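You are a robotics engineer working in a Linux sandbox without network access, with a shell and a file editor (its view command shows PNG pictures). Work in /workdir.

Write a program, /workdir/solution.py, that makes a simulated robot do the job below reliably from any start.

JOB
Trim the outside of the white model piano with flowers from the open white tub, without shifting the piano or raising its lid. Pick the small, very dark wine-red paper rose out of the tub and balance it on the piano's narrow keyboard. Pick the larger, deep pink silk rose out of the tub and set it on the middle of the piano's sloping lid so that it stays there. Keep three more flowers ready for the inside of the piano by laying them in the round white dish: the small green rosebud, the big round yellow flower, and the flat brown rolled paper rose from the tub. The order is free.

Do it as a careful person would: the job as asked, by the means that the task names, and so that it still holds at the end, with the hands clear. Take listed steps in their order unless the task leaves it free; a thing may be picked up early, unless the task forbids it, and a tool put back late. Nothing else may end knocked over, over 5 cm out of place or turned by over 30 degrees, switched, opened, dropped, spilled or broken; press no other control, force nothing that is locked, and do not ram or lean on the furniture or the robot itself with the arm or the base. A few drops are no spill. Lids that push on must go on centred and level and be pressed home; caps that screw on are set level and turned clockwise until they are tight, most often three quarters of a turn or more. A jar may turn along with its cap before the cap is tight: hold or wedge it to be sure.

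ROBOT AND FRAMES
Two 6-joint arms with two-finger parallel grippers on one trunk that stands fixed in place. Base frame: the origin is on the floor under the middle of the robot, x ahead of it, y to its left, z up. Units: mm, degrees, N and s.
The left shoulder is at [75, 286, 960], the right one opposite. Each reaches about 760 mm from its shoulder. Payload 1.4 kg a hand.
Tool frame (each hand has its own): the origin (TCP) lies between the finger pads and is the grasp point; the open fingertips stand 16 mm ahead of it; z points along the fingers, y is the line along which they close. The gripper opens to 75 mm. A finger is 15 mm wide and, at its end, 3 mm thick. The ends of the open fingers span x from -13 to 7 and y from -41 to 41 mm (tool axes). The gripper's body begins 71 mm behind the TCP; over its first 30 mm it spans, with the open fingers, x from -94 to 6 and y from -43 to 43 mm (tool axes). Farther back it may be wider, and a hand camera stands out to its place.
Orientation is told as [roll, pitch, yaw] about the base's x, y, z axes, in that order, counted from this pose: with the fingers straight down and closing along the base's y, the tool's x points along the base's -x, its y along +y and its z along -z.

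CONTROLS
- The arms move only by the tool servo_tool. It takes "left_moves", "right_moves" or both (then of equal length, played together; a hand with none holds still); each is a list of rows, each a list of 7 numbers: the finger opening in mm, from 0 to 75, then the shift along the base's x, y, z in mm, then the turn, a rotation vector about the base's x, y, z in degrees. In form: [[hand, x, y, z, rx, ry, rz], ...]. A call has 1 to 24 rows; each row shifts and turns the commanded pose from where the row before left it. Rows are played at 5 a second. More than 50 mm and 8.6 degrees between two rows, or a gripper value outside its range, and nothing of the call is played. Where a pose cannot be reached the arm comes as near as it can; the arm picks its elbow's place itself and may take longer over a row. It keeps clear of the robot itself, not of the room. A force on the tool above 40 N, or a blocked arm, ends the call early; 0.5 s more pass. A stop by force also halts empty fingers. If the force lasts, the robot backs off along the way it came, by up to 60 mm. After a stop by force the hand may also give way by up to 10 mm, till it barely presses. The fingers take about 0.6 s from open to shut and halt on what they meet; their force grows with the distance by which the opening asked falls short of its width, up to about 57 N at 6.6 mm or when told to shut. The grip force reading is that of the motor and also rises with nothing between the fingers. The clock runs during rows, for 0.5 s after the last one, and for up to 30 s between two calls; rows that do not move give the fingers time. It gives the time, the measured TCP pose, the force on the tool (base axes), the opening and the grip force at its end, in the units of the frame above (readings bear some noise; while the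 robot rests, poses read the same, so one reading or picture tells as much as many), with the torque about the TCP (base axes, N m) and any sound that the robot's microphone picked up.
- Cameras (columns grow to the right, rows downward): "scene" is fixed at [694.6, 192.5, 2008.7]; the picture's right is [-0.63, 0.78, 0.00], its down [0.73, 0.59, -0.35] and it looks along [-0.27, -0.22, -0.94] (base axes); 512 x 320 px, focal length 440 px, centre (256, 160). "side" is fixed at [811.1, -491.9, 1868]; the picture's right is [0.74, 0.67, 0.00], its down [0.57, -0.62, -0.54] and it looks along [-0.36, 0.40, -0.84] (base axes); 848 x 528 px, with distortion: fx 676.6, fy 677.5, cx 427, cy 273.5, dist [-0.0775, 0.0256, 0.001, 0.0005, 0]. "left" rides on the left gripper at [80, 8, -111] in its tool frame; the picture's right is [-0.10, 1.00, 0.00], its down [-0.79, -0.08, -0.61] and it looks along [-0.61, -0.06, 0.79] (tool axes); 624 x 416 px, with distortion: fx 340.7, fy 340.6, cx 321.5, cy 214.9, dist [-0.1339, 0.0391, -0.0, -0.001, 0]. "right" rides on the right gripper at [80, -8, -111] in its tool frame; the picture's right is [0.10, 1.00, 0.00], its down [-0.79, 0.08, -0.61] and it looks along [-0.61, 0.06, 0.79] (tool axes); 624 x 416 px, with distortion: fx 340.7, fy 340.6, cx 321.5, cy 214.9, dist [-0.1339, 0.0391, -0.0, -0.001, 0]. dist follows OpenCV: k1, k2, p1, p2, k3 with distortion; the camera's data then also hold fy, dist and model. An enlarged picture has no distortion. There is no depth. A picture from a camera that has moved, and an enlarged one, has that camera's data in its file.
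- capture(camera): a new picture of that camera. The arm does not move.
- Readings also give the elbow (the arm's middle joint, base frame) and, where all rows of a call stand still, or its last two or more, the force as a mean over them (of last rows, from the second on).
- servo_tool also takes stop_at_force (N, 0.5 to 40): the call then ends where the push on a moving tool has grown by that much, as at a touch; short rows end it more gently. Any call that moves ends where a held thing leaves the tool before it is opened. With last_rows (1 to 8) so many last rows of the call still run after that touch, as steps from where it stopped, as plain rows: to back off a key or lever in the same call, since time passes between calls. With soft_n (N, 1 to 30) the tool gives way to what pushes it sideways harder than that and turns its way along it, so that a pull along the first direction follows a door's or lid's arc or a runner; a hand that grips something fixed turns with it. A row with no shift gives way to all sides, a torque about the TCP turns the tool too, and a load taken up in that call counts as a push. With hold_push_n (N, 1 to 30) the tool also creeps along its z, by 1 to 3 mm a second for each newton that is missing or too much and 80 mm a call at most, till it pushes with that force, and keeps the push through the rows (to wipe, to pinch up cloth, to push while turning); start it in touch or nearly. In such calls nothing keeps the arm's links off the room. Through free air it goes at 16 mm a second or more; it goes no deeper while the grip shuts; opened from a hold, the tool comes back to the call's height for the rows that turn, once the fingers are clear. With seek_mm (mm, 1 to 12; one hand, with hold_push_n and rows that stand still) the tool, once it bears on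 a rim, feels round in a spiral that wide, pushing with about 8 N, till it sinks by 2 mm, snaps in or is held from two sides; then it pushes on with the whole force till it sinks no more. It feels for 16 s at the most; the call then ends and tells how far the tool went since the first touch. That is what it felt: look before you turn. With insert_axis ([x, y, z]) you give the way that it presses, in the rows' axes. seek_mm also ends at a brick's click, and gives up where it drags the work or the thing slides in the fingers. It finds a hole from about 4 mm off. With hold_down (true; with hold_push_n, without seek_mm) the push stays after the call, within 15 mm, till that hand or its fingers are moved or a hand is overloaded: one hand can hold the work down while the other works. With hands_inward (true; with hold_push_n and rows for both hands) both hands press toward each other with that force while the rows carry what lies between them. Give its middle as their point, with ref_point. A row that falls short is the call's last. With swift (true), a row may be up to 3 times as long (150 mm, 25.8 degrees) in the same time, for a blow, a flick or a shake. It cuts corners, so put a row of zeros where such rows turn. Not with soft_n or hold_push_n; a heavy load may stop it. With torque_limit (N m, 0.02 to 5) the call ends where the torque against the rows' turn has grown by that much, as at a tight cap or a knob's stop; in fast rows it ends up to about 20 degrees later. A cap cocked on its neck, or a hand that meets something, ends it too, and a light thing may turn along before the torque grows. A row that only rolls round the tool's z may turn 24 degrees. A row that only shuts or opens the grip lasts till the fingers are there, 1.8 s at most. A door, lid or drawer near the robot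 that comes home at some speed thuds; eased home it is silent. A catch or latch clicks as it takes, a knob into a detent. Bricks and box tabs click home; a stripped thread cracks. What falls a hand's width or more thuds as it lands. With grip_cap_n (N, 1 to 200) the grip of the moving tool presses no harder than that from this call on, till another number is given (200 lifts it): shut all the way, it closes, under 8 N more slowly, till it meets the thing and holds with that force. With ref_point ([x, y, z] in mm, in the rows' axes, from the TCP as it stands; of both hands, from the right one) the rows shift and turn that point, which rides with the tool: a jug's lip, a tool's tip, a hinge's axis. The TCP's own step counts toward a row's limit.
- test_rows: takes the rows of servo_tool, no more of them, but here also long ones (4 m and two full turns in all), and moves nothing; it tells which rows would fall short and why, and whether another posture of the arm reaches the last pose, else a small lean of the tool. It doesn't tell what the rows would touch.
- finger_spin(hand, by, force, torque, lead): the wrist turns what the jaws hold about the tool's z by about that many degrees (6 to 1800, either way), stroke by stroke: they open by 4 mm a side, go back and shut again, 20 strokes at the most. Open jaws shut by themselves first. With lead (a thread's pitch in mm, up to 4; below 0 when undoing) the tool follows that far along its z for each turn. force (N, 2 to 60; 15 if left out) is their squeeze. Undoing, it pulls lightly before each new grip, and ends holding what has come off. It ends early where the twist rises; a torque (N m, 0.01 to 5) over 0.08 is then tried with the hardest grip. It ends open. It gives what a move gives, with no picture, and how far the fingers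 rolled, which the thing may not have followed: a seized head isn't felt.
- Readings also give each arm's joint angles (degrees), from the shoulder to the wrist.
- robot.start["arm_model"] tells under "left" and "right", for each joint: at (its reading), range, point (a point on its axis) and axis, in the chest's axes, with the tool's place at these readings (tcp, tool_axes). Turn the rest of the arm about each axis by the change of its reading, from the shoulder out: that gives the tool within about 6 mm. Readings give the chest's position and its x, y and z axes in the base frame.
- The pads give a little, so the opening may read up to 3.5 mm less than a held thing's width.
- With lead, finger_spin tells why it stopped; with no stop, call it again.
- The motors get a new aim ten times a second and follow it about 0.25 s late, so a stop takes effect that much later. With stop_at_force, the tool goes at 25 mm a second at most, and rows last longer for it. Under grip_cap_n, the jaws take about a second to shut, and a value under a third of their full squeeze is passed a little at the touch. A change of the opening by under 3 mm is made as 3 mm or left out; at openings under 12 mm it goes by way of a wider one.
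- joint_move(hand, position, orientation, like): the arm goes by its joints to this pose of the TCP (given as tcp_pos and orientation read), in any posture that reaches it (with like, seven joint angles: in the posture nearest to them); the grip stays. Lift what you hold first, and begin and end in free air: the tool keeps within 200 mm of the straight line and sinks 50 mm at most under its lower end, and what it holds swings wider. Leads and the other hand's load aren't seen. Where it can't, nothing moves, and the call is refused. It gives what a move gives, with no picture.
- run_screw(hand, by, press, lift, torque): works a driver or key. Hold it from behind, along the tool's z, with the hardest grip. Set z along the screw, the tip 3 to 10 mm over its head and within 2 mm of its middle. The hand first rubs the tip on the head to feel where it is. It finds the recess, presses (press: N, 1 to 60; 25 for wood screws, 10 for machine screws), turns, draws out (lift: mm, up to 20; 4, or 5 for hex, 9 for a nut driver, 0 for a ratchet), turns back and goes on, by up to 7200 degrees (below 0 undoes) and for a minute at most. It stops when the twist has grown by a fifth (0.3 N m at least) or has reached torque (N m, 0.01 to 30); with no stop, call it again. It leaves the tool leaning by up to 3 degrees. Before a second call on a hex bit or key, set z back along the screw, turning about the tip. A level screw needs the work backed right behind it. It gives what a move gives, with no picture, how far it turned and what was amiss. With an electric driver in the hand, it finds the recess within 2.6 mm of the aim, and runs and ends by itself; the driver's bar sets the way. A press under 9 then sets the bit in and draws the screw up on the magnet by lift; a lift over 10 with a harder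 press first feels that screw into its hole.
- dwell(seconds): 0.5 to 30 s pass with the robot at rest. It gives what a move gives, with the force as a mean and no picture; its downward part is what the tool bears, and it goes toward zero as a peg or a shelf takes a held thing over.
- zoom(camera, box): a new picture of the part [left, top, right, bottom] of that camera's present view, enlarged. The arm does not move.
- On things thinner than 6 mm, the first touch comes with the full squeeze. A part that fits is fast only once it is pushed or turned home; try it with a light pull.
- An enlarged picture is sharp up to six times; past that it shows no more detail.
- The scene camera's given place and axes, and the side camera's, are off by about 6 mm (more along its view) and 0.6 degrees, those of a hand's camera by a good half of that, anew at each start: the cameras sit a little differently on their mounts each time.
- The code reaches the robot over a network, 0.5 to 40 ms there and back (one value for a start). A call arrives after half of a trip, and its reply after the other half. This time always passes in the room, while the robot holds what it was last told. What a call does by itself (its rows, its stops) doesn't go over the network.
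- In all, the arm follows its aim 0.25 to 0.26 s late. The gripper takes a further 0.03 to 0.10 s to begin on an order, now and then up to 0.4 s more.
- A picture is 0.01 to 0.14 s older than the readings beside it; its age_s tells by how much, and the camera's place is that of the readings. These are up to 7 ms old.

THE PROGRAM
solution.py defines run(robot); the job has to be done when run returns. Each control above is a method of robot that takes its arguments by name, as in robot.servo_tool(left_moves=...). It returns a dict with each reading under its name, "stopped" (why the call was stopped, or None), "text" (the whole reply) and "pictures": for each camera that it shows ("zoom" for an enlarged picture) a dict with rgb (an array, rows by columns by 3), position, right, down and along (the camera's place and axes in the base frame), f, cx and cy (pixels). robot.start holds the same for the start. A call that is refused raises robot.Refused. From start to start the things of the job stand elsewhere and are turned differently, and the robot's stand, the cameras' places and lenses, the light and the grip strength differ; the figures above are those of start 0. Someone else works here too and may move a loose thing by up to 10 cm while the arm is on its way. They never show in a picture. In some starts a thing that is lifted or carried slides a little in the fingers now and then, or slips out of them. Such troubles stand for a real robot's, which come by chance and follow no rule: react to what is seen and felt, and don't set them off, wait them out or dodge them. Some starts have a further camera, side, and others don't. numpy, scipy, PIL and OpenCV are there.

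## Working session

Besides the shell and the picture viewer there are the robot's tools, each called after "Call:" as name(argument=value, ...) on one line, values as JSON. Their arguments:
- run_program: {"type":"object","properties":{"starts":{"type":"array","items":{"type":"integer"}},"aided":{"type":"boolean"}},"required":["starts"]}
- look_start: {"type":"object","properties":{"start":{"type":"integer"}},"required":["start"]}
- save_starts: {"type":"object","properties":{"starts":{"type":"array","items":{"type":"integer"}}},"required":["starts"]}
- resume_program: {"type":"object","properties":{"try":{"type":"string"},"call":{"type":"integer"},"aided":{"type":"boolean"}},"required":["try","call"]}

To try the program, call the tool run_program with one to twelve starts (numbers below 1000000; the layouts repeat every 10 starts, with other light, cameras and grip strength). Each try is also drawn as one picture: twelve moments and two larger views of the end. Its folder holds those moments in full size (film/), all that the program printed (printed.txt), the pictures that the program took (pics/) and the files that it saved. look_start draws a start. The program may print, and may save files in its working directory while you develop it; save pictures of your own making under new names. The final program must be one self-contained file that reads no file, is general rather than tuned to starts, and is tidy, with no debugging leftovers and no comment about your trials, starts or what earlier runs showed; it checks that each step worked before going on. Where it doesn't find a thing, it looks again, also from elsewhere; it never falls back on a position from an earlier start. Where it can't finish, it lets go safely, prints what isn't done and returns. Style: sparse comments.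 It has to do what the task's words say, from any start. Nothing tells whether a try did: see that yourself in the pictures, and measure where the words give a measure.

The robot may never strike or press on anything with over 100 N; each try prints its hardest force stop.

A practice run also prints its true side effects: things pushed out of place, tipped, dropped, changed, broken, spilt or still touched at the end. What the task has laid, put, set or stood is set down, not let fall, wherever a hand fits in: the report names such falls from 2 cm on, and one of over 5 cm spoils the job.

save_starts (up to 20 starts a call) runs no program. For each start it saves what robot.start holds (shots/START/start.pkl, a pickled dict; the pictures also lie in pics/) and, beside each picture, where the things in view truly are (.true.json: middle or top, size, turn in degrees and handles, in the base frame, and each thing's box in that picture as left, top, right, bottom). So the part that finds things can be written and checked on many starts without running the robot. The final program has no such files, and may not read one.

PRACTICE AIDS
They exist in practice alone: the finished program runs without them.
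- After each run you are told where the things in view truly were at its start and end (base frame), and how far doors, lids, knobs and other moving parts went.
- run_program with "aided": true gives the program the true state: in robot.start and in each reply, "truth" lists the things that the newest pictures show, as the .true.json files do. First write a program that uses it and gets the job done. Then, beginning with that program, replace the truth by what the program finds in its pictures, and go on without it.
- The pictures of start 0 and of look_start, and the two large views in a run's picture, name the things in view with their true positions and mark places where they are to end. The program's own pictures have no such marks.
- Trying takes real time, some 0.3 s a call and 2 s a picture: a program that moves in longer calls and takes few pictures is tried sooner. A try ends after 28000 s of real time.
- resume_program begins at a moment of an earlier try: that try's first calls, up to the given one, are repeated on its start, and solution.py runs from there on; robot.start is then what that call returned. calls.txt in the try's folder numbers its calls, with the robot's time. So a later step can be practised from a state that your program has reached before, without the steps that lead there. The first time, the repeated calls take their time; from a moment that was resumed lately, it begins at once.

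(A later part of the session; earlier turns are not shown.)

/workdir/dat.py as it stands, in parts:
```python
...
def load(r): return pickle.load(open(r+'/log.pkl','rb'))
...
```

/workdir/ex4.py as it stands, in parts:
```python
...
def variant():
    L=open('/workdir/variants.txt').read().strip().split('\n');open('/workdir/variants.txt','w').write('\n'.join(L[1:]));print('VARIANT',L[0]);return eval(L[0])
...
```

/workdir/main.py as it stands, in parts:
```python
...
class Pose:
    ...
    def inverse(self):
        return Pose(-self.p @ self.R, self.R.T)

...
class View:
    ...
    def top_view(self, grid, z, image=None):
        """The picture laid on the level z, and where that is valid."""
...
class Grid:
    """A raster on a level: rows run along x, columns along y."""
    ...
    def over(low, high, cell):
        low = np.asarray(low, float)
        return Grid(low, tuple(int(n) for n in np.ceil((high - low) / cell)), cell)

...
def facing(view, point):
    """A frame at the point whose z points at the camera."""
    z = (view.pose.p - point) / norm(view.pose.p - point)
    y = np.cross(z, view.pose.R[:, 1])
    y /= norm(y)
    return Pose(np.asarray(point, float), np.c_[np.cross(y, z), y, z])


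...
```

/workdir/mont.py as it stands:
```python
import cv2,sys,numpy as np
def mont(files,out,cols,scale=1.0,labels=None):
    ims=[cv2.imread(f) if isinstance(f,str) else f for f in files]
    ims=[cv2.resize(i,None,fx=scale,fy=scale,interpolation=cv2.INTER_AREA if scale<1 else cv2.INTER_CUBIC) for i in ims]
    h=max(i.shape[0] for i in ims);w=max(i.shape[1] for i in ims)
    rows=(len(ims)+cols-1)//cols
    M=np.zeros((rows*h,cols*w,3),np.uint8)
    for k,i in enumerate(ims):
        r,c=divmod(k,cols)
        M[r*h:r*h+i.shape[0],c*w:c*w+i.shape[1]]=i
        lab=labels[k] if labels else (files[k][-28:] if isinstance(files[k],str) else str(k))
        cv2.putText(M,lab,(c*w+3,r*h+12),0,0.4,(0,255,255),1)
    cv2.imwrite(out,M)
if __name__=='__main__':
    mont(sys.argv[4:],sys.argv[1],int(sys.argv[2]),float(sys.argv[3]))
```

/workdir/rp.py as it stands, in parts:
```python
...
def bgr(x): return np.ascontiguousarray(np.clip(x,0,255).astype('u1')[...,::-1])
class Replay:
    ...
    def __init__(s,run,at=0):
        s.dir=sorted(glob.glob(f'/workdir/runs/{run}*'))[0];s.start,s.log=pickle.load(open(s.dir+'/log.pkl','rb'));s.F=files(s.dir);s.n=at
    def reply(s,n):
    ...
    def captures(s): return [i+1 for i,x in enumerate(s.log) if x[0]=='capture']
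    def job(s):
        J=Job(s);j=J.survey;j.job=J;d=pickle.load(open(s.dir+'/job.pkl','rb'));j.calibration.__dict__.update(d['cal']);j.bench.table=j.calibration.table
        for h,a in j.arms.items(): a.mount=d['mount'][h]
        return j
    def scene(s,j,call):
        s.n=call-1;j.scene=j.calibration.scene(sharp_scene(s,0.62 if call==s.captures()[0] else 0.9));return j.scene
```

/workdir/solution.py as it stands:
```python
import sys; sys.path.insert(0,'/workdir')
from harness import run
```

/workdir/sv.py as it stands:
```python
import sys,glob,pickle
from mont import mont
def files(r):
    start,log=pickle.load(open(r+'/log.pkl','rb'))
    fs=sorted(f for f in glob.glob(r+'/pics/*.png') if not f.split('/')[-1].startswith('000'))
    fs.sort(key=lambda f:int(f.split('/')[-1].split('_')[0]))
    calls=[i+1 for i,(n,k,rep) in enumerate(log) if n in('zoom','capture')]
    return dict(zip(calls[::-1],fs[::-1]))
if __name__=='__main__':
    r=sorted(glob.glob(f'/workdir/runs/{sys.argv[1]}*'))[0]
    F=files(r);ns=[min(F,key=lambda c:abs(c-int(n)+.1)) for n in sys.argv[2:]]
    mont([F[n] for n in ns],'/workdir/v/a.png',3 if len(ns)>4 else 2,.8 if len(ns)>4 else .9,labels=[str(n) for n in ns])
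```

```bash
cd /workdir && sed -i "s|r=sorted(glob.glob(f'/workdir/runs/{sys.argv\[1\]}\*'))\[0\]|r=sorted(glob.glob(f'/workdir/runs/{sys.argv[1]}*'),key=len)[0]|" sv.py && sed -i "s|sorted(glob.glob(f'/workdir/runs/{run}\*'))\[0\]|sorted(glob.glob(f'/workdir/runs/{run}*'),key=len)[0]|" rp.py && python sv.py 067_start12 85 87 94 254 && cp v/a.png v/b.png && python sv.py 067_start1 69 84 86 91 && python - <<'E'
import pickle
for r in ('067_start1','067_start12'):
    start,log=pickle.load(open(f'/workdir/runs/{r}/log.pkl','rb'))
    for i,(n,k,rep) in enumerate(log):
        t=[l for l in rep.get('text','').split('\n') if l and not l.startswith(('left_','right_','clock','chest','right joints','left joints','every row'))]
        if t and n not in('zoom','capture'): print(r,i+1,str(t)[:200])
E
```

```text
067_start1 70 ['stopped in row 7 (left hand): the held thing left the tool; the commanded pose is now the measured one']
067_start12 88 ['stopped in row 6 (left hand): the held thing left the tool; the commanded pose is now the measured one']
067_start12 258 ['stopped in row 7 (right hand): the held thing left the tool; the commanded pose is now the measured one']
```

View /workdir/v/a.png

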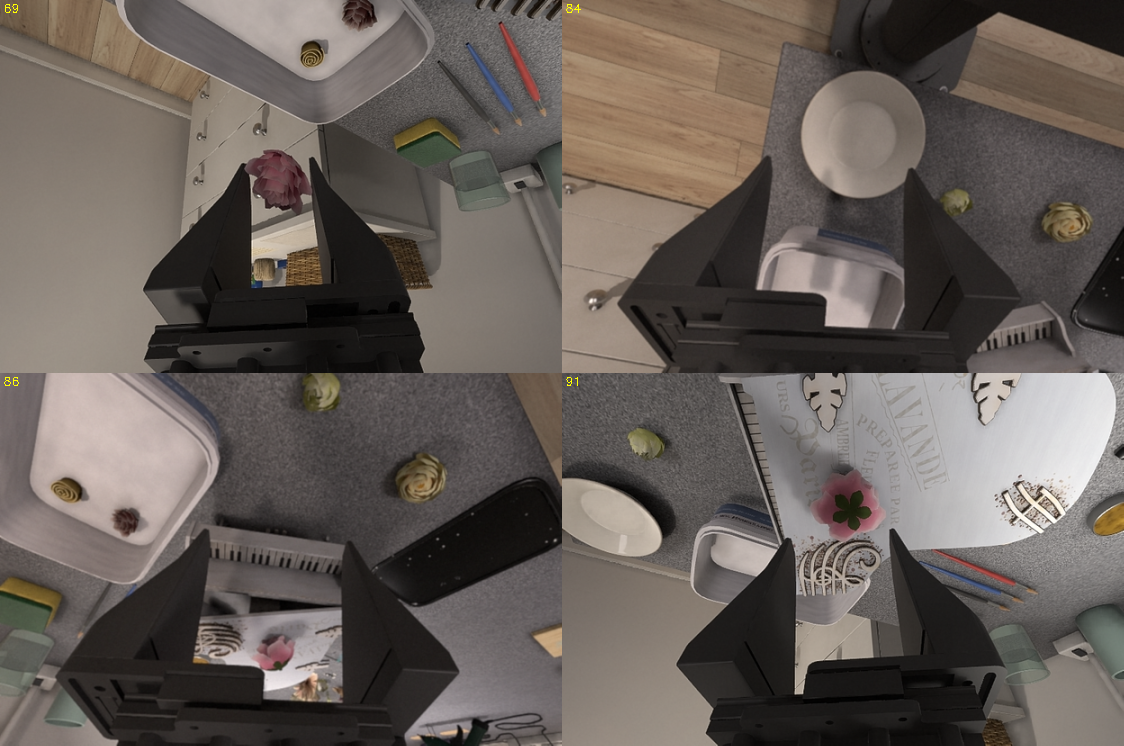

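View /workdir/v/b.png

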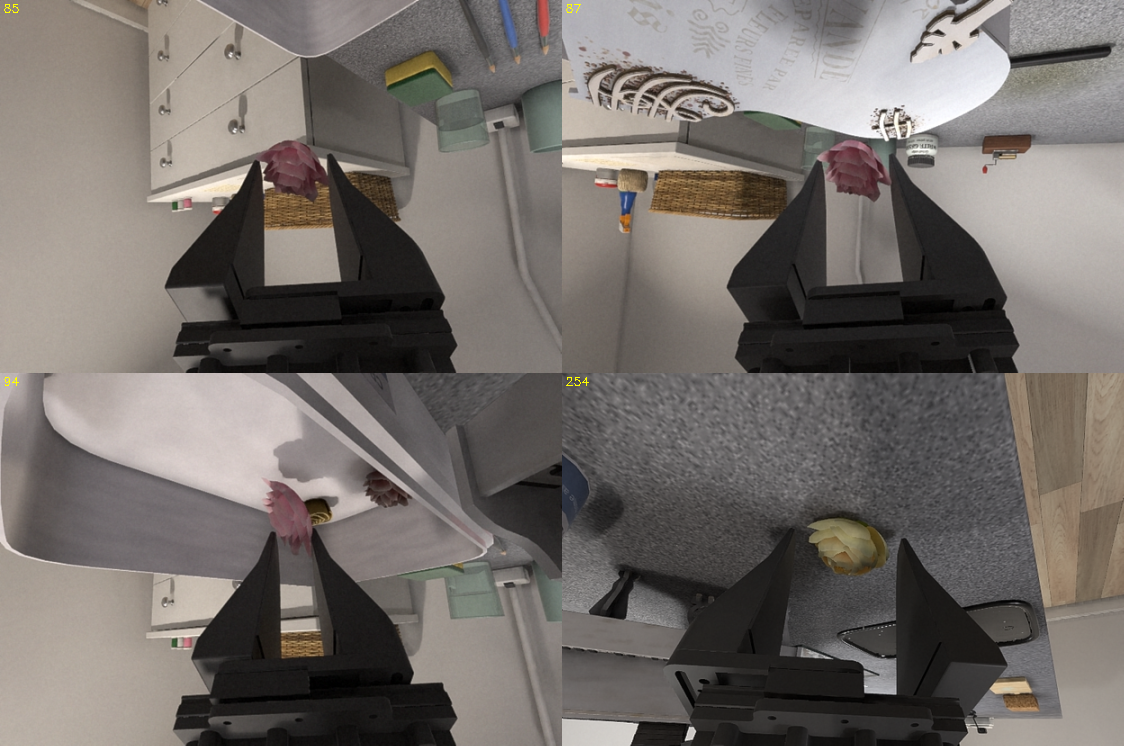

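```bash
cd /workdir && cat ex4.py | head -20; cat > ex7.py <<'E'
import sys,pickle; sys.path.insert(0,'/workdir')
import numpy as np
from ex4 import variant
def run(robot):
    V=variant();S=[];h=V['h']
    def call(rows,**k):
        r=robot.servo_tool(**{h+'_moves':[list(map(float,x)) for x in rows]},**k)
        t=[x for x in r.get('truth',[]) if V['f'] in x['name']]
        d=np.round(np.subtract(t[0]['centre'],r[h+'_tcp_pos'])).astype(int) if t else [0,0,0]
        S.append(f"{r['clock']:.0f}:{r[h+'_opening']}/{r[h+'_gripper_force']}({d[0]},{d[1]},{d[2]},t{t[0]['tilt'] if t else 0:.0f}){'!'*bool(r['stopped'])}")
        return r['stopped']
    for rows in V['rows']:
        if call([[0,*r,0,0,0] for r in rows]): break
    print(*S)
E
python - <<'E'
import pickle
start,log=pickle.load(open('/workdir/runs/067_start12/log.pkl','rb'))
import numpy as np
np.set_printoptions(suppress=True,precision=1,linewidth=200)
for n in (255,256,257,258,83,84,86,88):
    nm,k,r=log[n-1];h='right' if n>200 else 'left'
    print(n,r['clock'],r[h+'_opening'],r[h+'_gripper_force'],r[h+'_tcp_pos'],[ (np.round(x,0)).astype(int).tolist()[1:4] for x in k[h+'_moves']])
E
```

```text
import sys; sys.path.insert(0,'/workdir')
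import numpy as np
def variant():
    L=open('/workdir/variants.txt').read().strip().split('\n');open('/workdir/variants.txt','w').write('\n'.join(L[1:]));print('VARIANT',L[0]);return eval(L[0])
def run(robot):
    V=variant()
    def call(o,n=1,dz=0,**k):
        r=robot.servo_tool(right_moves=[[float(o),0,0,dz,0,0,0]]*n,**k)
        return r,(r.get('heard') or '')+('!' if r['stopped'] else '')
    s=''
    for cap,wide,dz in V:
        if dz: call(wide,dz=dz);s+=f'\ndz{dz}'
        r,h=call(0,6,grip_cap_n=cap);F=[]
        for _ in range(3): r,g=call(0);F.append(r['right_gripper_force']);h+=g
        s+=f" c{cap}>{r['right_opening']}/{np.mean(F[1:]):.1f}{h}"
        call(wide,grip_cap_n=200)
    print(s)
255 340.6 36.0 15.1 [349.8, 63.7, 787.0] [[0, 0, 0], [0, 0, 0], [0, 0, 0]]
256 341.8 33.0 3.8 [350.0, 63.5, 787.0] [[0, 0, 0], [0, 0, 0], [0, 0, 0]]
257 342.9 33.0 3.6 [350.0, 63.5, 787.0] [[0, 0, 0], [0, 0, 0], [0, 0, 0]]
258 345.3 18.0 0.0 [352.4, 64.2, 847.7] [[5, 3, 24], [0, 0, 12], [0, 0, 12], [0, 0, 12], [0, 0, 12], [0, 0, 0], [0, 0, 0]]
83 113.5 36.8 1.7 [536.2, -113.4, 790.4] [[0, 0, 0], [0, 0, 0], [0, 0, 0]]
84 116.6 36.8 2.5 [538.0, -111.6, 951.7] [[3, -1, 29], [0, 0, 14], [0, 0, 14], [2, -1, 18], [0, 0, 14], [0, 0, 14], [0, 0, 14], [0, 0, 14], [0, 0, 14], [0, 0, 14], [0, 0, 14], [0, 0, 0], [0, 0, 0]]
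86 120.0 36.8 2.1 [581.3, 137.8, 930.8] [[6, 24, 0], [4, 23, -1], [4, 23, -1], [4, 23, -1], [4, 23, -1], [4, 23, -1], [4, 23, -1], [4, 23, -1], [4, 23, -1], [4, 23, -1], [4, 23, -1], [-2, -2, -30], [0, 0, 0], [0, 0, 0]]
88 122.8 29.0 1.4 [584.0, 135.2, 910.1] [[-1, 0, -6], [0, 0, -5], [0, 0, -5], [0, 0, -5], [0, 0, 0], [0, 0, 0]]
```

```bash
cd /workdir && cat > variants.txt <<'E'
dict(h='right',f='yellow',rows=[[(0,0,0)]*20,[(5,3,14)]]+[[(0,0,6)]]*10+[[(0,0,0)]*20]*2+[[(0,25,0)]*6,[(0,-25,0)]*6]*4)
dict(h='right',f='yellow',rows=[[(5,3,24)]+[(0,0,12)]*4,[(0,0,0)],[(0,0,0)],[(0,0,0)]*20]+[[(0,25,0)]*6,[(0,-25,0)]*6]*4)
dict(h='left',f='pink',rows=[[(0,0,0)]*20]*2+[[(0,0,10)],[(0,0,-10)]]*4+[[(0,0,-5)]*4])
E
echo "import sys; sys.path.insert(0,'/workdir')
from ex7 import run" > solution.py
```

```text
(no output)
```

Call:
resume_program(try="067_start12", call=257, aided=true)

```text
start 12: the program ran to its end; ended at 378 s after 22 calls; force stops 0; side effects: ranunculus yellow is still touched; picture: runs/068_start12/film.png
truly, at the start (base frame, mm): wine-red paper rose middle [584.0, -74.0, 775.0], turned -90.0 degrees; piano keyboard top [483.0, 47.0, 821.0], turned -60.0 degrees; pink silk rose middle [510.0, -100.0, 778.0], turned -90.0 degrees; piano lid top top [592.0, 135.0, 873.0], turned -60.0 degrees; green rosebud middle [385.0, -13.0, 773.0], turned 98.0 degrees; trinket dish middle [334.0, -121.0, 772.0], turned -123.0 degrees; yellow ranunculus middle [355.0, 51.0, 775.0], turned 101.0 degrees; rolled paper rose middle [584.0, -127.0, 771.0], turned -90.0 degrees; tall support block middle [520.0, 68.0, 853.0], turned -60.0 degrees; flower tub middle [530.0, -100.0, 789.0], turned -90.0 degrees; black tub lid middle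 [380.0, 260.0, 762.0], turned -90.0 degrees; piano lid middle [564.0, 113.0, 873.0], turned to 11.9 degrees (shut 12.0, open 96.0); model piano middle [570.0, 100.0, 808.0], turned -60.0 degrees; tall support block middle [625.0, 129.0, 853.0], turned -60.0 degrees
truly, at the end (base frame, mm): wine-red paper rose middle [581.0, -76.0, 775.0], turned -90.0 degrees; piano keyboard top [483.0, 47.0, 821.0], turned -60.0 degrees; pink silk rose middle [588.0, 135.0, 887.0], turned -155.0 degrees; piano lid top top [592.0, 135.0, 872.0], turned -60.0 degrees; green rosebud middle [313.0, -115.0, 781.0], turned 33.0 degrees; trinket dish middle [334.0, -121.0, 772.0], turned -122.0 degrees; yellow ranunculus middle [355.0, 26.0, 841.0], turned 94.0 degrees; rolled paper rose middle [331.0, -139.0, 776.0], turned -15.0 degrees; tall support block middle [521.0, 68.0, 853.0], turned -60.0 degrees; model piano middle [570.0, 100.0, 808.0], turned -60.0 degrees; flower tub middle [526.0, -102.0, 789.0], turned -90.0 degrees; piano lid middle [564.0, 113.0, 872.0], turned to 11.9 degrees (shut 12.0, open 96.0); black tub lid middle [380.0, 260.0, 762.0], turned -90.0 degrees; tall support block middle [626.0, 128.0, 853.0], turned -60.0 degrees; wooden plaque middle [350.0, 600.0, 766.0], turned -90.0 degrees; wooden craft stick middle [350.0, 700.0, 761.0], turned -90.0 degrees
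truly, parts that move: piano lid turns from 12 (shut) to 96 (open) degrees: 11.9 at the start, 11.8 to 11.9 on the way, 11.9 at the end
VARIANT dict(h='right',f='yellow',rows=[[(0,0,0)]*20,[(5,3,14)]]+[[(0,0,6)]]*10+[[(0,0,0)]*20]*2+[[(0,25,0)]*6,[(0,-25,0)]*6]*4)
347:33.0/3.4(5,-12,-12,t3) 349:31.8/2.4(5,-14,-14,t11) 349:31.8/2.5(4,-13,-14,t11) 350:31.8/2.3(4,-14,-15,t11) 351:31.8/2.3(4,-13,-14,t11) 352:31.8/1.6(4,-12,-14,t11) 352:31.8/2.3(4,-13,-14,t11) 353:31.8/2.6(4,-13,-14,t11) 354:31.8/2.5(4,-13,-15,t11) 354:31.8/2.5(4,-13,-14,t11) 355:31.8/2.4(4,-12,-15,t11) 356:31.8/2.8(4,-12,-15,t11) 360:31.8/2.6(4,-12,-15,t11) 365:31.8/2.5(3,-13,-14,t11) 366:31.8/2.6(5,-16,-21,t11) 368:31.8/2.4(2,-11,-14,t11) 370:31.8/2.8(5,-17,-21,t11) 371:31.8/3.1(2,-11,-14,t11) 373:31.8/2.0(5,-17,-22,t11) 375:31.8/2.3(2,-11,-14,t11) 377:31.8/2.4(4,-18,-23,t11) 378:31.8/2.3(2,-10,-14,t11)
```

Call:
resume_program(try="067_start12", call=257, aided=true)

```text
start 12: the program ran to its end; ended at 346 s after 1 calls; force stops 0; side effects: none; picture: runs/069_start12/film.png
truly, at the start (base frame, mm): wine-red paper rose middle [584.0, -74.0, 775.0], turned -90.0 degrees; piano keyboard top [483.0, 47.0, 821.0], turned -60.0 degrees; pink silk rose middle [510.0, -100.0, 778.0], turned -90.0 degrees; piano lid top top [592.0, 135.0, 873.0], turned -60.0 degrees; green rosebud middle [385.0, -13.0, 773.0], turned 98.0 degrees; trinket dish middle [334.0, -121.0, 772.0], turned -123.0 degrees; yellow ranunculus middle [355.0, 51.0, 775.0], turned 101.0 degrees; rolled paper rose middle [584.0, -127.0, 771.0], turned -90.0 degrees; tall support block middle [520.0, 68.0, 853.0], turned -60.0 degrees; flower tub middle [530.0, -100.0, 789.0], turned -90.0 degrees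; black tub lid middle [380.0, 260.0, 762.0], turned -90.0 degrees; piano lid middle [564.0, 113.0, 873.0], turned to 11.9 degrees (shut 12.0, open 96.0); model piano middle [570.0, 100.0, 808.0], turned -60.0 degrees; tall support block middle [625.0, 129.0, 853.0], turned -60.0 degrees
truly, at the end (base frame, mm): wine-red paper rose middle [581.0, -76.0, 775.0], turned -90.0 degrees; piano keyboard top [483.0, 47.0, 821.0], turned -60.0 degrees; pink silk rose middle [588.0, 135.0, 887.0], turned -155.0 degrees; piano lid top top [592.0, 135.0, 872.0], turned -60.0 degrees; green rosebud middle [313.0, -115.0, 781.0], turned 33.0 degrees; trinket dish middle [334.0, -121.0, 772.0], turned -122.0 degrees; yellow ranunculus middle [339.0, 52.0, 775.0], turned 54.0 degrees; rolled paper rose middle [331.0, -139.0, 776.0], turned -15.0 degrees; tall support block middle [521.0, 68.0, 853.0], turned -60.0 degrees; model piano middle [570.0, 100.0, 808.0], turned -60.0 degrees; piano lid middle [564.0, 113.0, 872.0], turned to 11.9 degrees (shut 12.0, open 96.0); black tub lid middle [380.0, 260.0, 762.0], turned -90.0 degrees; flower tub middle [526.0, -102.0, 789.0], turned -90.0 degrees; tall support block middle [626.0, 128.0, 853.0], turned -60.0 degrees; wooden plaque middle [350.0, 600.0, 766.0], turned -90.0 degrees; wooden craft stick middle [350.0, 700.0, 761.0], turned -90.0 degrees
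truly, parts that move: piano lid turns from 12 (shut) to 96 (open) degrees: 11.9 at the start, 11.9 to 11.9 on the way, 11.9 at the end
VARIANT dict(h='right',f='yellow',rows=[[(5,3,24)]+[(0,0,12)]*4,[(0,0,0)],[(0,0,0)],[(0,0,0)]*20]+[[(0,25,0)]*6,[(0,-25,0)]*6]*4)
346:7.5/0.1(-14,-12,-75,t0)!
```

Call:
resume_program(try="067_start12", call=87, aided=true)

```text
start 12: the program ran to its end; ended at 123 s after 1 calls; force stops 0; side effects: pink silk rose was let fall 3 cm into its place; picture: runs/070_start12/film.png
truly, at the start (base frame, mm): wine-red paper rose middle [584.0, -74.0, 775.0], turned -90.0 degrees; piano keyboard top [483.0, 47.0, 821.0], turned -60.0 degrees; pink silk rose middle [510.0, -100.0, 778.0], turned -90.0 degrees; piano lid top top [592.0, 135.0, 873.0], turned -60.0 degrees; green rosebud middle [385.0, -13.0, 773.0], turned 98.0 degrees; trinket dish middle [334.0, -121.0, 772.0], turned -123.0 degrees; yellow ranunculus middle [355.0, 51.0, 775.0], turned 101.0 degrees; rolled paper rose middle [584.0, -127.0, 771.0], turned -90.0 degrees; tall support block middle [520.0, 68.0, 853.0], turned -60.0 degrees; flower tub middle [530.0, -100.0, 789.0], turned -90.0 degrees; black tub lid middle [380.0, 260.0, 762.0], turned -90.0 degrees; piano lid middle [564.0, 113.0, 873.0], turned to 11.9 degrees (shut 12.0, open 96.0); model piano middle [570.0, 100.0, 808.0], turned -60.0 degrees; tall support block middle [625.0, 129.0, 853.0], turned -60.0 degrees
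truly, at the end (base frame, mm): wine-red paper rose middle [584.0, -74.0, 775.0], turned -90.0 degrees; piano keyboard top [483.0, 47.0, 821.0], turned -60.0 degrees; pink silk rose middle [585.0, 154.0, 886.0], turned -76.0 degrees; piano lid top top [592.0, 135.0, 873.0], turned -60.0 degrees; green rosebud middle [385.0, -13.0, 773.0], turned 98.0 degrees; trinket dish middle [334.0, -121.0, 772.0], turned -123.0 degrees; yellow ranunculus middle [355.0, 51.0, 775.0], turned 101.0 degrees; rolled paper rose middle [584.0, -127.0, 771.0], turned -90.0 degrees; piano lid middle [564.0, 113.0, 873.0], turned to 11.9 degrees (shut 12.0, open 96.0); tall support block middle [625.0, 129.0, 853.0], turned -60.0 degrees; model piano middle [570.0, 100.0, 808.0], turned -60.0 degrees; tall support block middle [520.0, 68.0, 853.0], turned -60.0 degrees; glass mixing mat middle [613.0, 318.0, 762.0], turned -90.0 degrees; large wooden heart middle [759.0, 90.0, 761.0], turned -85.0 degrees; pen cap middle [794.0, 210.0, 765.0], turned 180.0 degrees; flower tub middle [530.0, -100.0, 789.0], turned -90.0 degrees
truly, parts that move: piano lid turns from 12 (shut) to 96 (open) degrees: 11.9 at the start, 11.9 to 11.9 on the way, 11.9 at the end
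VARIANT dict(h='left',f='pink',rows=[[(0,0,0)]*20]*2+[[(0,0,10)],[(0,0,-10)]]*4+[[(0,0,-5)]*4])
123:19.5/0.1(4,17,-43,t51)!
```

```bash
cd /workdir && python - <<'E'
import pickle
start,log=pickle.load(open('/workdir/runs/067_start12/log.pkl','rb'))
import numpy as np
from scipy.spatial.transform import Rotation as Ro
np.set_printoptions(suppress=True,precision=1,linewidth=200)
for n in range(81,93):
    nm,k,r=log[n-1];h='left'
    t=[x for x in r.get('truth',[]) if 'pink' in x['name']]
    if n==81: print(t)
    print(n,nm,r.get('clock'),r.get(h+'_opening'),r.get(h+'_gripper_force'),r.get(h+'_tcp_pos'),r.get(h+'_orientation'),[(x['centre'],x['yaw'],x['tilt']) for x in t])
E
cat runs/070_start12/calls.txt | tail -3; ls runs/070_start12 runs/070_start12/film
```

```text
[{'name': 'pink silk rose', 'centre': [537.0, -112.0, 778.0], 'size': [46.0, 40.0, 30.0], 'yaw': -91.0, 'tilt': 0, 'foot_top_z': [763.0, 793.0]}]
81 servo_tool 111.2 38.5 10.1 [537.0, -112.4, 790.5] [0.3, -41.3, -41.6] [([537.0, -112.0, 778.0], -91.0, 0)]
82 servo_tool 112.3 36.8 2.1 [536.2, -113.3, 790.4] [0.4, -41.3, -41.7] [([537.0, -112.0, 778.0], -91.0, 0)]
83 servo_tool 113.5 36.8 1.7 [536.2, -113.4, 790.4] [0.4, -41.3, -41.7] [([537.0, -112.0, 778.0], -91.0, 0)]
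84 servo_tool 116.6 36.8 2.5 [538.0, -111.6, 951.7] [0.7, -47.9, -42.2] [([538.0, -114.0, 939.0], -92.0, 7)]
85 zoom None None None None None [([538.0, -114.0, 939.0], -92.0, 7)]
86 servo_tool 120.0 36.8 2.1 [581.3, 137.8, 930.8] [-10.7, -49.1, -11.0] [([583.0, 134.0, 922.0], -68.0, 12)]
87 zoom None None None None None [([583.0, 134.0, 922.0], -68.0, 12)]
88 servo_tool 122.8 29.0 1.4 [584.0, 135.2, 910.1] [-11.2, -49.7, -10.7] [([585.0, 130.0, 889.0], -67.0, 18)]
89 servo_tool 124.0 25.5 2.6 [584.4, 133.8, 911.3] [-11.3, -49.9, -10.7] [([585.0, 129.0, 890.0], -67.0, 22)]
90 servo_tool 125.8 21.2 17.1 [585.9, 134.7, 913.0] [-11.6, -50.3, -10.5] [([584.0, 128.0, 890.0], -63.0, 29)]
91 servo_tool 126.9 18.8 5.6 [585.8, 134.1, 913.0] [-11.6, -50.3, -10.5] [([584.0, 128.0, 890.0], -63.0, 29)]
92 servo_tool 128.0 18.8 4.8 [585.9, 134.1, 913.1] [-11.6, -50.3, -10.5] [([584.0, 128.0, 890.0], -63.0, 29)]
86 120.0 s servo_tool
87 120.0 s zoom
88 122.9 s servo_tool
runs/070_start12:
calls.txt
film
film.png
pics
printed.txt
solution.py

runs/070_start12/film:
00_0s.png
01_14s.png
02_22s.png
03_39s.png
04_47s.png
05_66s.png
06_72s.png
07_86s.png
08_93s.png
09_105s.png
10_111s.png
11_123s.png
```

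```bash
cd /workdir && echo "def run(robot): pass" > solution.py; python - <<'E'
import pickle
start,log=pickle.load(open('/workdir/runs/067_start1/log.pkl','rb'))
for i,(nm,k,r) in enumerate(log):
    if 'grip_cap_n' in k and k['grip_cap_n']<100:
        h='left' if 'left_moves' in k else 'right'
        print(i+1,k['grip_cap_n'],r['clock'],r[h+'_opening'],r[h+'_gripper_force'],[x for x in r if x not in start][:5])
E
```

```text
65 3.5 94.3 40.0 6.3 ['left_mean force', 'right_mean force', "left joints allow a turn about the tool's z of"]
66 3.5 95.9 34.4 3.8 ['left_mean force', 'right_mean force', "left joints allow a turn about the tool's z of"]
67 3.5 97.0 34.4 3.5 ['left_mean force', 'right_mean force', "left joints allow a turn about the tool's z of"]
71 3.5 104.5 0.0 38.6 ['left_mean force', 'right_mean force', "left joints allow a turn about the tool's z of"]
72 3.5 105.7 0.0 37.7 ['left_mean force', 'right_mean force', "left joints allow a turn about the tool's z of"]
143 2.0 221.0 22.0 5.3 ['left_mean force', 'right_mean force', "right joints allow a turn about the tool's z of"]
144 2.0 222.1 22.0 4.8 ['left_mean force', 'right_mean force', "right joints allow a turn about the tool's z of"]
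183 2.0 281.4 20.2 4.2 ['left_mean force', 'right_mean force', "right joints allow a turn about the tool's z of"]
184 2.0 282.5 20.2 4.8 ['left_mean force', 'right_mean force', "right joints allow a turn about the tool's z of"]
234 2.5 355.3 33.7 2.1 ['left_mean force', 'right_mean force', "right joints allow a turn about the tool's z of"]
235 2.5 356.4 33.7 2.5 ['left_mean force', 'right_mean force', "right joints allow a turn about the tool's z of"]
272 1.0 414.0 23.9 1.3 ['left_mean force', 'right_mean force', "right joints allow a turn about the tool's z of"]
273 1.0 415.1 23.9 1.4 ['left_mean force', 'right_mean force', "right joints allow a turn about the tool's z of"]
```

Call:
resume_program(try="067_start1", call=200, aided=true)

```text
start 1: the program ran to its end; ended at 303 s after 0 calls; force stops 0; side effects: none; picture: runs/071_start1/film.png
truly, at the start (base frame, mm): wine-red paper rose middle [534.0, -74.0, 775.0], turned -90.0 degrees; piano keyboard top [433.0, 47.0, 821.0], turned -60.0 degrees; pink silk rose middle [460.0, -100.0, 778.0], turned -90.0 degrees; piano lid top top [542.0, 135.0, 873.0], turned -60.0 degrees; green rosebud middle [316.0, -2.0, 773.0], turned 45.0 degrees; trinket dish middle [280.0, -111.0, 772.0], turned -118.0 degrees; yellow ranunculus middle [304.0, 116.0, 775.0], turned 32.0 degrees; rolled paper rose middle [534.0, -127.0, 771.0], turned -90.0 degrees; tall support block middle [470.0, 68.0, 853.0], turned -60.0 degrees; flower tub middle [480.0, -100.0, 789.0], turned -90.0 degrees; piano lid middle [514.0, 113.0, 873.0], turned to 11.9 degrees (shut 12.0, open 96.0); black tub lid middle [330.0, 260.0, 762.0], turned -90.0 degrees; model piano middle [520.0, 100.0, 808.0], turned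 -60.0 degrees; tall support block middle [575.0, 129.0, 853.0], turned -60.0 degrees
truly, at the end (base frame, mm): wine-red paper rose middle [535.0, -75.0, 775.0], turned -90.0 degrees; piano keyboard top [433.0, 47.0, 821.0], turned -60.0 degrees; pink silk rose middle [479.0, 89.0, 886.0], turned 148.0 degrees; piano lid top top [542.0, 135.0, 873.0], turned -60.0 degrees; green rosebud middle [256.0, -105.0, 781.0], turned -20.0 degrees; trinket dish middle [278.0, -111.0, 772.0], turned -116.0 degrees; yellow ranunculus middle [304.0, 116.0, 775.0], turned 32.0 degrees; rolled paper rose middle [278.0, -131.0, 776.0], turned -91.0 degrees; wooden plaque middle [300.0, 600.0, 766.0], turned -90.0 degrees; black tub lid middle [330.0, 260.0, 762.0], turned -90.0 degrees; wooden craft stick middle [300.0, 700.0, 761.0], turned -90.0 degrees; low spacer block middle [563.0, 451.0, 768.0], turned -97.0 degrees; sanding block middle [300.0, 800.0, 776.0], turned -90.0 degrees; glass mixing mat middle [563.0, 318.0, 762.0], turned -90.0 degrees
truly, parts that move: piano lid turns from 12 (shut) to 96 (open) degrees: 11.9 at the start, 11.9 to 11.9 on the way, 11.9 at the end
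```

```bash
cd /workdir && cat solution.py && python - <<'E'
import pickle
start,log=pickle.load(open('/workdir/runs/067_start1/log.pkl','rb'))
for i in range(270,290):
    nm,k,r=log[i];h='right'
    t=[x for x in r.get('truth',[]) if 'wine' in x['name']]
    if nm=='servo_tool': print(i+1,r['clock'],r[h+'_opening'],r[h+'_gripper_force'],r[h+'_tcp_pos'],r[h+'_ft_force'],[(x['centre'],x['yaw'],x['tilt']) for x in t])
E
```

```text
def run(robot): pass
272 414.0 23.9 1.3 [530.4, -74.7, 789.4] [-3.3, -1.5, 2.0] [([536.0, -74.0, 775.0], -91.0, 4)]
273 415.1 23.9 1.4 [530.4, -74.6, 789.5] [-2.5, -0.4, 2.0] [([536.0, -74.0, 775.0], -91.0, 4)]
274 418.0 23.9 0.6 [530.3, -76.3, 935.6] [-0.1, -0.4, -2.3] [([535.0, -75.0, 919.0], -91.0, 5)]
276 421.1 23.9 0.9 [413.6, 46.5, 881.7] [0.5, 0.1, 2.3] [([422.0, 42.0, 868.0], -113.0, 5)]
278 423.2 23.9 1.0 [414.1, 46.2, 862.5] [0.4, 0.3, 2.1] [([422.0, 41.0, 849.0], -113.0, 5)]
280 425.7 18.2 9.5 [418.0, 47.9, 848.8] [-2.4, -1.6, 1.2] [([424.0, 44.0, 836.0], -110.0, 11)]
281 426.9 17.5 3.5 [417.4, 48.1, 850.0] [-0.4, 1.1, -2.9] [([424.0, 44.0, 836.0], -110.0, 12)]
282 428.0 17.5 3.3 [419.8, 49.3, 853.8] [2.4, 3.2, -1.6] [([426.0, 46.0, 840.0], -110.0, 11)]
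283 429.1 17.5 3.5 [418.8, 49.6, 851.9] [-1.7, -0.8, 1.8] [([426.0, 45.0, 839.0], -110.0, 11)]
285 430.8 17.5 3.1 [419.7, 48.6, 848.1] [-3.4, -2.7, 1.6] [([426.0, 45.0, 836.0], -109.0, 13)]
286 431.9 17.5 3.4 [421.4, 48.8, 847.6] [-3.2, -2.6, 0.7] [([428.0, 46.0, 835.0], -108.0, 17)]
287 434.6 42.5 0.1 [421.7, 48.1, 847.0] [-1.9, -0.8, 1.3] [([430.0, 46.0, 834.0], -103.0, 32)]
288 436.9 42.5 0.0 [409.8, 43.9, 884.0] [2.4, 1.5, -1.8] [([430.0, 46.0, 834.0], -103.0, 32)]
289 442.4 42.5 0.1 [211.5, -450.7, 996.7] [-1.8, 2.0, -2.7] [([430.0, 46.0, 834.0], -103.0, 32)]
290 443.3 42.5 0.1 [211.3, -450.8, 996.7] [-0.3, 2.0, -1.3] [([430.0, 46.0, 834.0], -103.0, 32)]
```

Call:
resume_program(try="067_start1", call=279, aided=true)

```text
start 1: the program ran to its end; ended at 423 s after 0 calls; force stops 0; side effects: spare flower is still touched; picture: runs/072_start1/film.png
truly, at the start (base frame, mm): wine-red paper rose middle [534.0, -74.0, 775.0], turned -90.0 degrees; piano keyboard top [433.0, 47.0, 821.0], turned -60.0 degrees; pink silk rose middle [460.0, -100.0, 778.0], turned -90.0 degrees; piano lid top top [542.0, 135.0, 873.0], turned -60.0 degrees; green rosebud middle [316.0, -2.0, 773.0], turned 45.0 degrees; trinket dish middle [280.0, -111.0, 772.0], turned -118.0 degrees; yellow ranunculus middle [304.0, 116.0, 775.0], turned 32.0 degrees; rolled paper rose middle [534.0, -127.0, 771.0], turned -90.0 degrees; tall support block middle [470.0, 68.0, 853.0], turned -60.0 degrees; flower tub middle [480.0, -100.0, 789.0], turned -90.0 degrees; piano lid middle [514.0, 113.0, 873.0], turned to 11.9 degrees (shut 12.0, open 96.0); black tub lid middle [330.0, 260.0, 762.0], turned -90.0 degrees; model piano middle [520.0, 100.0, 808.0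], turned -60.0 degrees; tall support block middle [575.0, 129.0, 853.0], turned -60.0 degrees
truly, at the end (base frame, mm): wine-red paper rose middle [423.0, 41.0, 844.0], turned -108.0 degrees; piano keyboard top [433.0, 47.0, 821.0], turned -60.0 degrees; pink silk rose middle [479.0, 89.0, 886.0], turned 148.0 degrees; piano lid top top [542.0, 135.0, 873.0], turned -60.0 degrees; green rosebud middle [256.0, -105.0, 781.0], turned -20.0 degrees; trinket dish middle [278.0, -111.0, 772.0], turned -116.0 degrees; yellow ranunculus middle [291.0, -100.0, 783.0], turned 11.0 degrees; rolled paper rose middle [278.0, -131.0, 776.0], turned -91.0 degrees; tall support block middle [471.0, 68.0, 853.0], turned -60.0 degrees; model piano middle [520.0, 100.0, 808.0], turned -60.0 degrees; piano lid middle [514.0, 113.0, 873.0], turned to 11.9 degrees (shut 12.0, open 96.0); flower tub middle [481.0, -101.0, 789.0], turned -90.0 degrees; tall support block middle [576.0, 129.0, 853.0], turned -60.0 degrees; black tub lid middle [330.0, 260.0, 762.0], turned -90.0 degrees; wooden plaque middle [300.0, 600.0, 766.0], turned -90.0 degrees; large wooden heart middle [709.0, 90.0, 761.0], turned -85.0 degrees
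truly, parts that move: piano lid turns from 12 (shut) to 96 (open) degrees: 11.9 at the start, 11.9 to 11.9 on the way, 11.9 at the end
```

```bash
cd /workdir && cat > variants.txt <<'E'
dict(h='right',f='wine',rows=[[(0,0,0)]]*14)
E
echo "import sys; sys.path.insert(0,'/workdir')
from ex7 import run" > solution.py; python sv.py 067_start1 275 277 279 284
```

```text
(no output)
```

Call:
resume_program(try="067_start1", call=279, aided=true)

```text
start 1: the program ran to its end; ended at 433 s after 14 calls; force stops 0; side effects: spare flower is still touched; picture: runs/073_start1/film.png
truly, at the start (base frame, mm): wine-red paper rose middle [534.0, -74.0, 775.0], turned -90.0 degrees; piano keyboard top [433.0, 47.0, 821.0], turned -60.0 degrees; pink silk rose middle [460.0, -100.0, 778.0], turned -90.0 degrees; piano lid top top [542.0, 135.0, 873.0], turned -60.0 degrees; green rosebud middle [316.0, -2.0, 773.0], turned 45.0 degrees; trinket dish middle [280.0, -111.0, 772.0], turned -118.0 degrees; yellow ranunculus middle [304.0, 116.0, 775.0], turned 32.0 degrees; rolled paper rose middle [534.0, -127.0, 771.0], turned -90.0 degrees; tall support block middle [470.0, 68.0, 853.0], turned -60.0 degrees; flower tub middle [480.0, -100.0, 789.0], turned -90.0 degrees; piano lid middle [514.0, 113.0, 873.0], turned to 11.9 degrees (shut 12.0, open 96.0); black tub lid middle [330.0, 260.0, 762.0], turned -90.0 degrees; model piano middle [520.0, 100.0, 808.0], turned -60.0 degrees; tall support block middle [575.0, 129.0, 853.0], turned -60.0 degrees
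truly, at the end (base frame, mm): wine-red paper rose middle [422.0, 41.0, 843.0], turned -108.0 degrees; piano keyboard top [433.0, 47.0, 821.0], turned -60.0 degrees; pink silk rose middle [479.0, 89.0, 886.0], turned 148.0 degrees; piano lid top top [542.0, 135.0, 873.0], turned -60.0 degrees; green rosebud middle [256.0, -105.0, 781.0], turned -20.0 degrees; trinket dish middle [278.0, -111.0, 772.0], turned -116.0 degrees; yellow ranunculus middle [291.0, -100.0, 783.0], turned 11.0 degrees; rolled paper rose middle [278.0, -131.0, 776.0], turned -91.0 degrees; tall support block middle [471.0, 68.0, 853.0], turned -60.0 degrees; model piano middle [520.0, 100.0, 808.0], turned -60.0 degrees; piano lid middle [514.0, 113.0, 873.0], turned to 11.9 degrees (shut 12.0, open 96.0); flower tub middle [481.0, -101.0, 789.0], turned -90.0 degrees; tall support block middle [576.0, 129.0, 853.0], turned -60.0 degrees; black tub lid middle [330.0, 260.0, 762.0], turned -90.0 degrees; wooden plaque middle [300.0, 600.0, 766.0], turned -90.0 degrees; large wooden heart middle [709.0, 90.0, 761.0], turned -85.0 degrees
truly, parts that move: piano lid turns from 12 (shut) to 96 (open) degrees: 11.9 at the start, 11.9 to 11.9 on the way, 11.9 at the end
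VARIANT dict(h='right',f='wine',rows=[[(0,0,0)]]*14)
424:22.3/1.6(9,-5,-19,t10) 425:22.3/2.0(9,-5,-18,t10) 425:22.3/1.4(9,-5,-18,t10) 426:22.3/1.6(9,-5,-18,t10) 427:22.3/2.3(8,-5,-18,t10) 428:22.3/1.4(8,-5,-18,t10) 428:22.3/1.3(8,-5,-18,t10) 429:22.3/1.4(8,-5,-18,t10) 430:22.3/1.7(8,-5,-18,t10) 430:22.3/1.5(8,-5,-18,t10) 431:22.3/1.5(8,-5,-19,t10) 432:22.3/1.7(8,-5,-19,t10) 432:22.3/1.6(8,-5,-19,t10) 433:22.3/1.6(8,-5,-19,t10)
```

View /workdir/v/a.png

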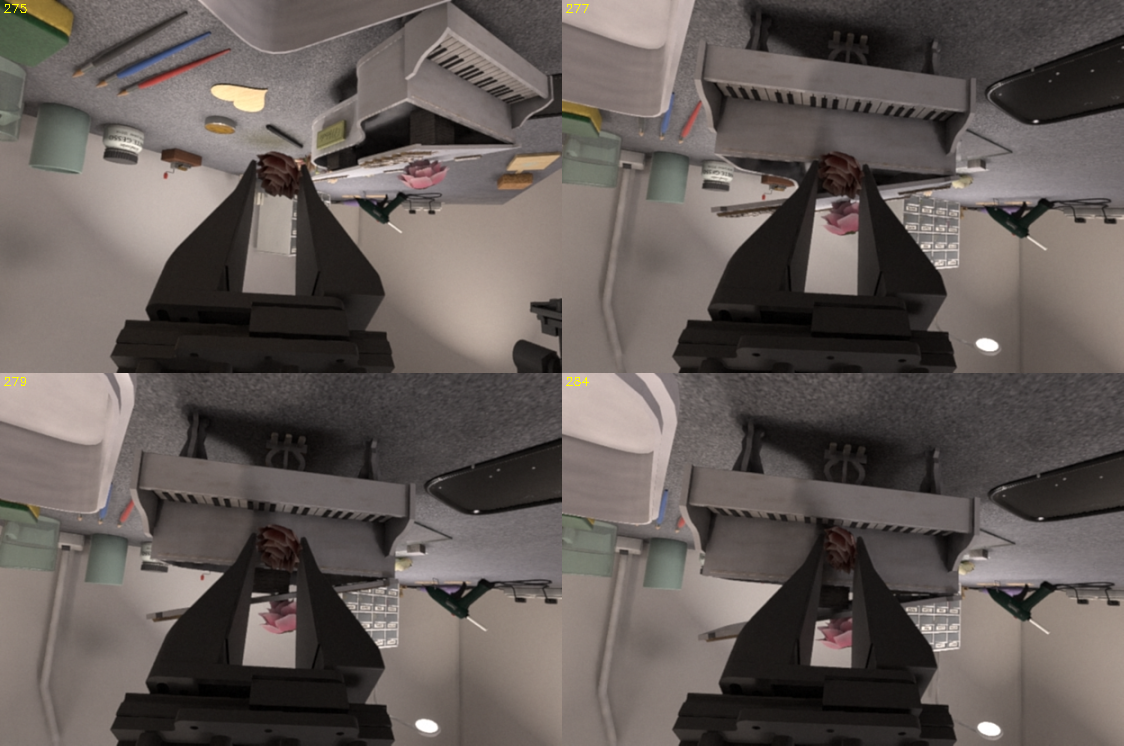

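```bash
cd /workdir && cat > t15.py <<'E'
from rp import *
import sys
main.trace=lambda *w:None
def crop(v,p,r=45):
    fr=facing(v,np.array(p,float));g=Grid.over([-r,-r],np.array([r,r]),0.3)
    im,val=replace(v,pose=fr.inverse()@v.pose).top_view(g,0);return bgr(im)
out=[]
for run,after,P in (('067_start12',260,[(352,35,775),(315,-125,783)]),('067_start1',72,[(475,83,886)]),('054_start12',197,[(320,-125,783)])):
    R=Replay(run);j=R.job();c=[c for c in R.captures() if c>after][0];v=R.scene(j,c)
    for p in P: out.append(crop(v,p))
cv2.imwrite('v/a.png',np.hstack(out))
E
python t15.py
```

```text
(no output)
```

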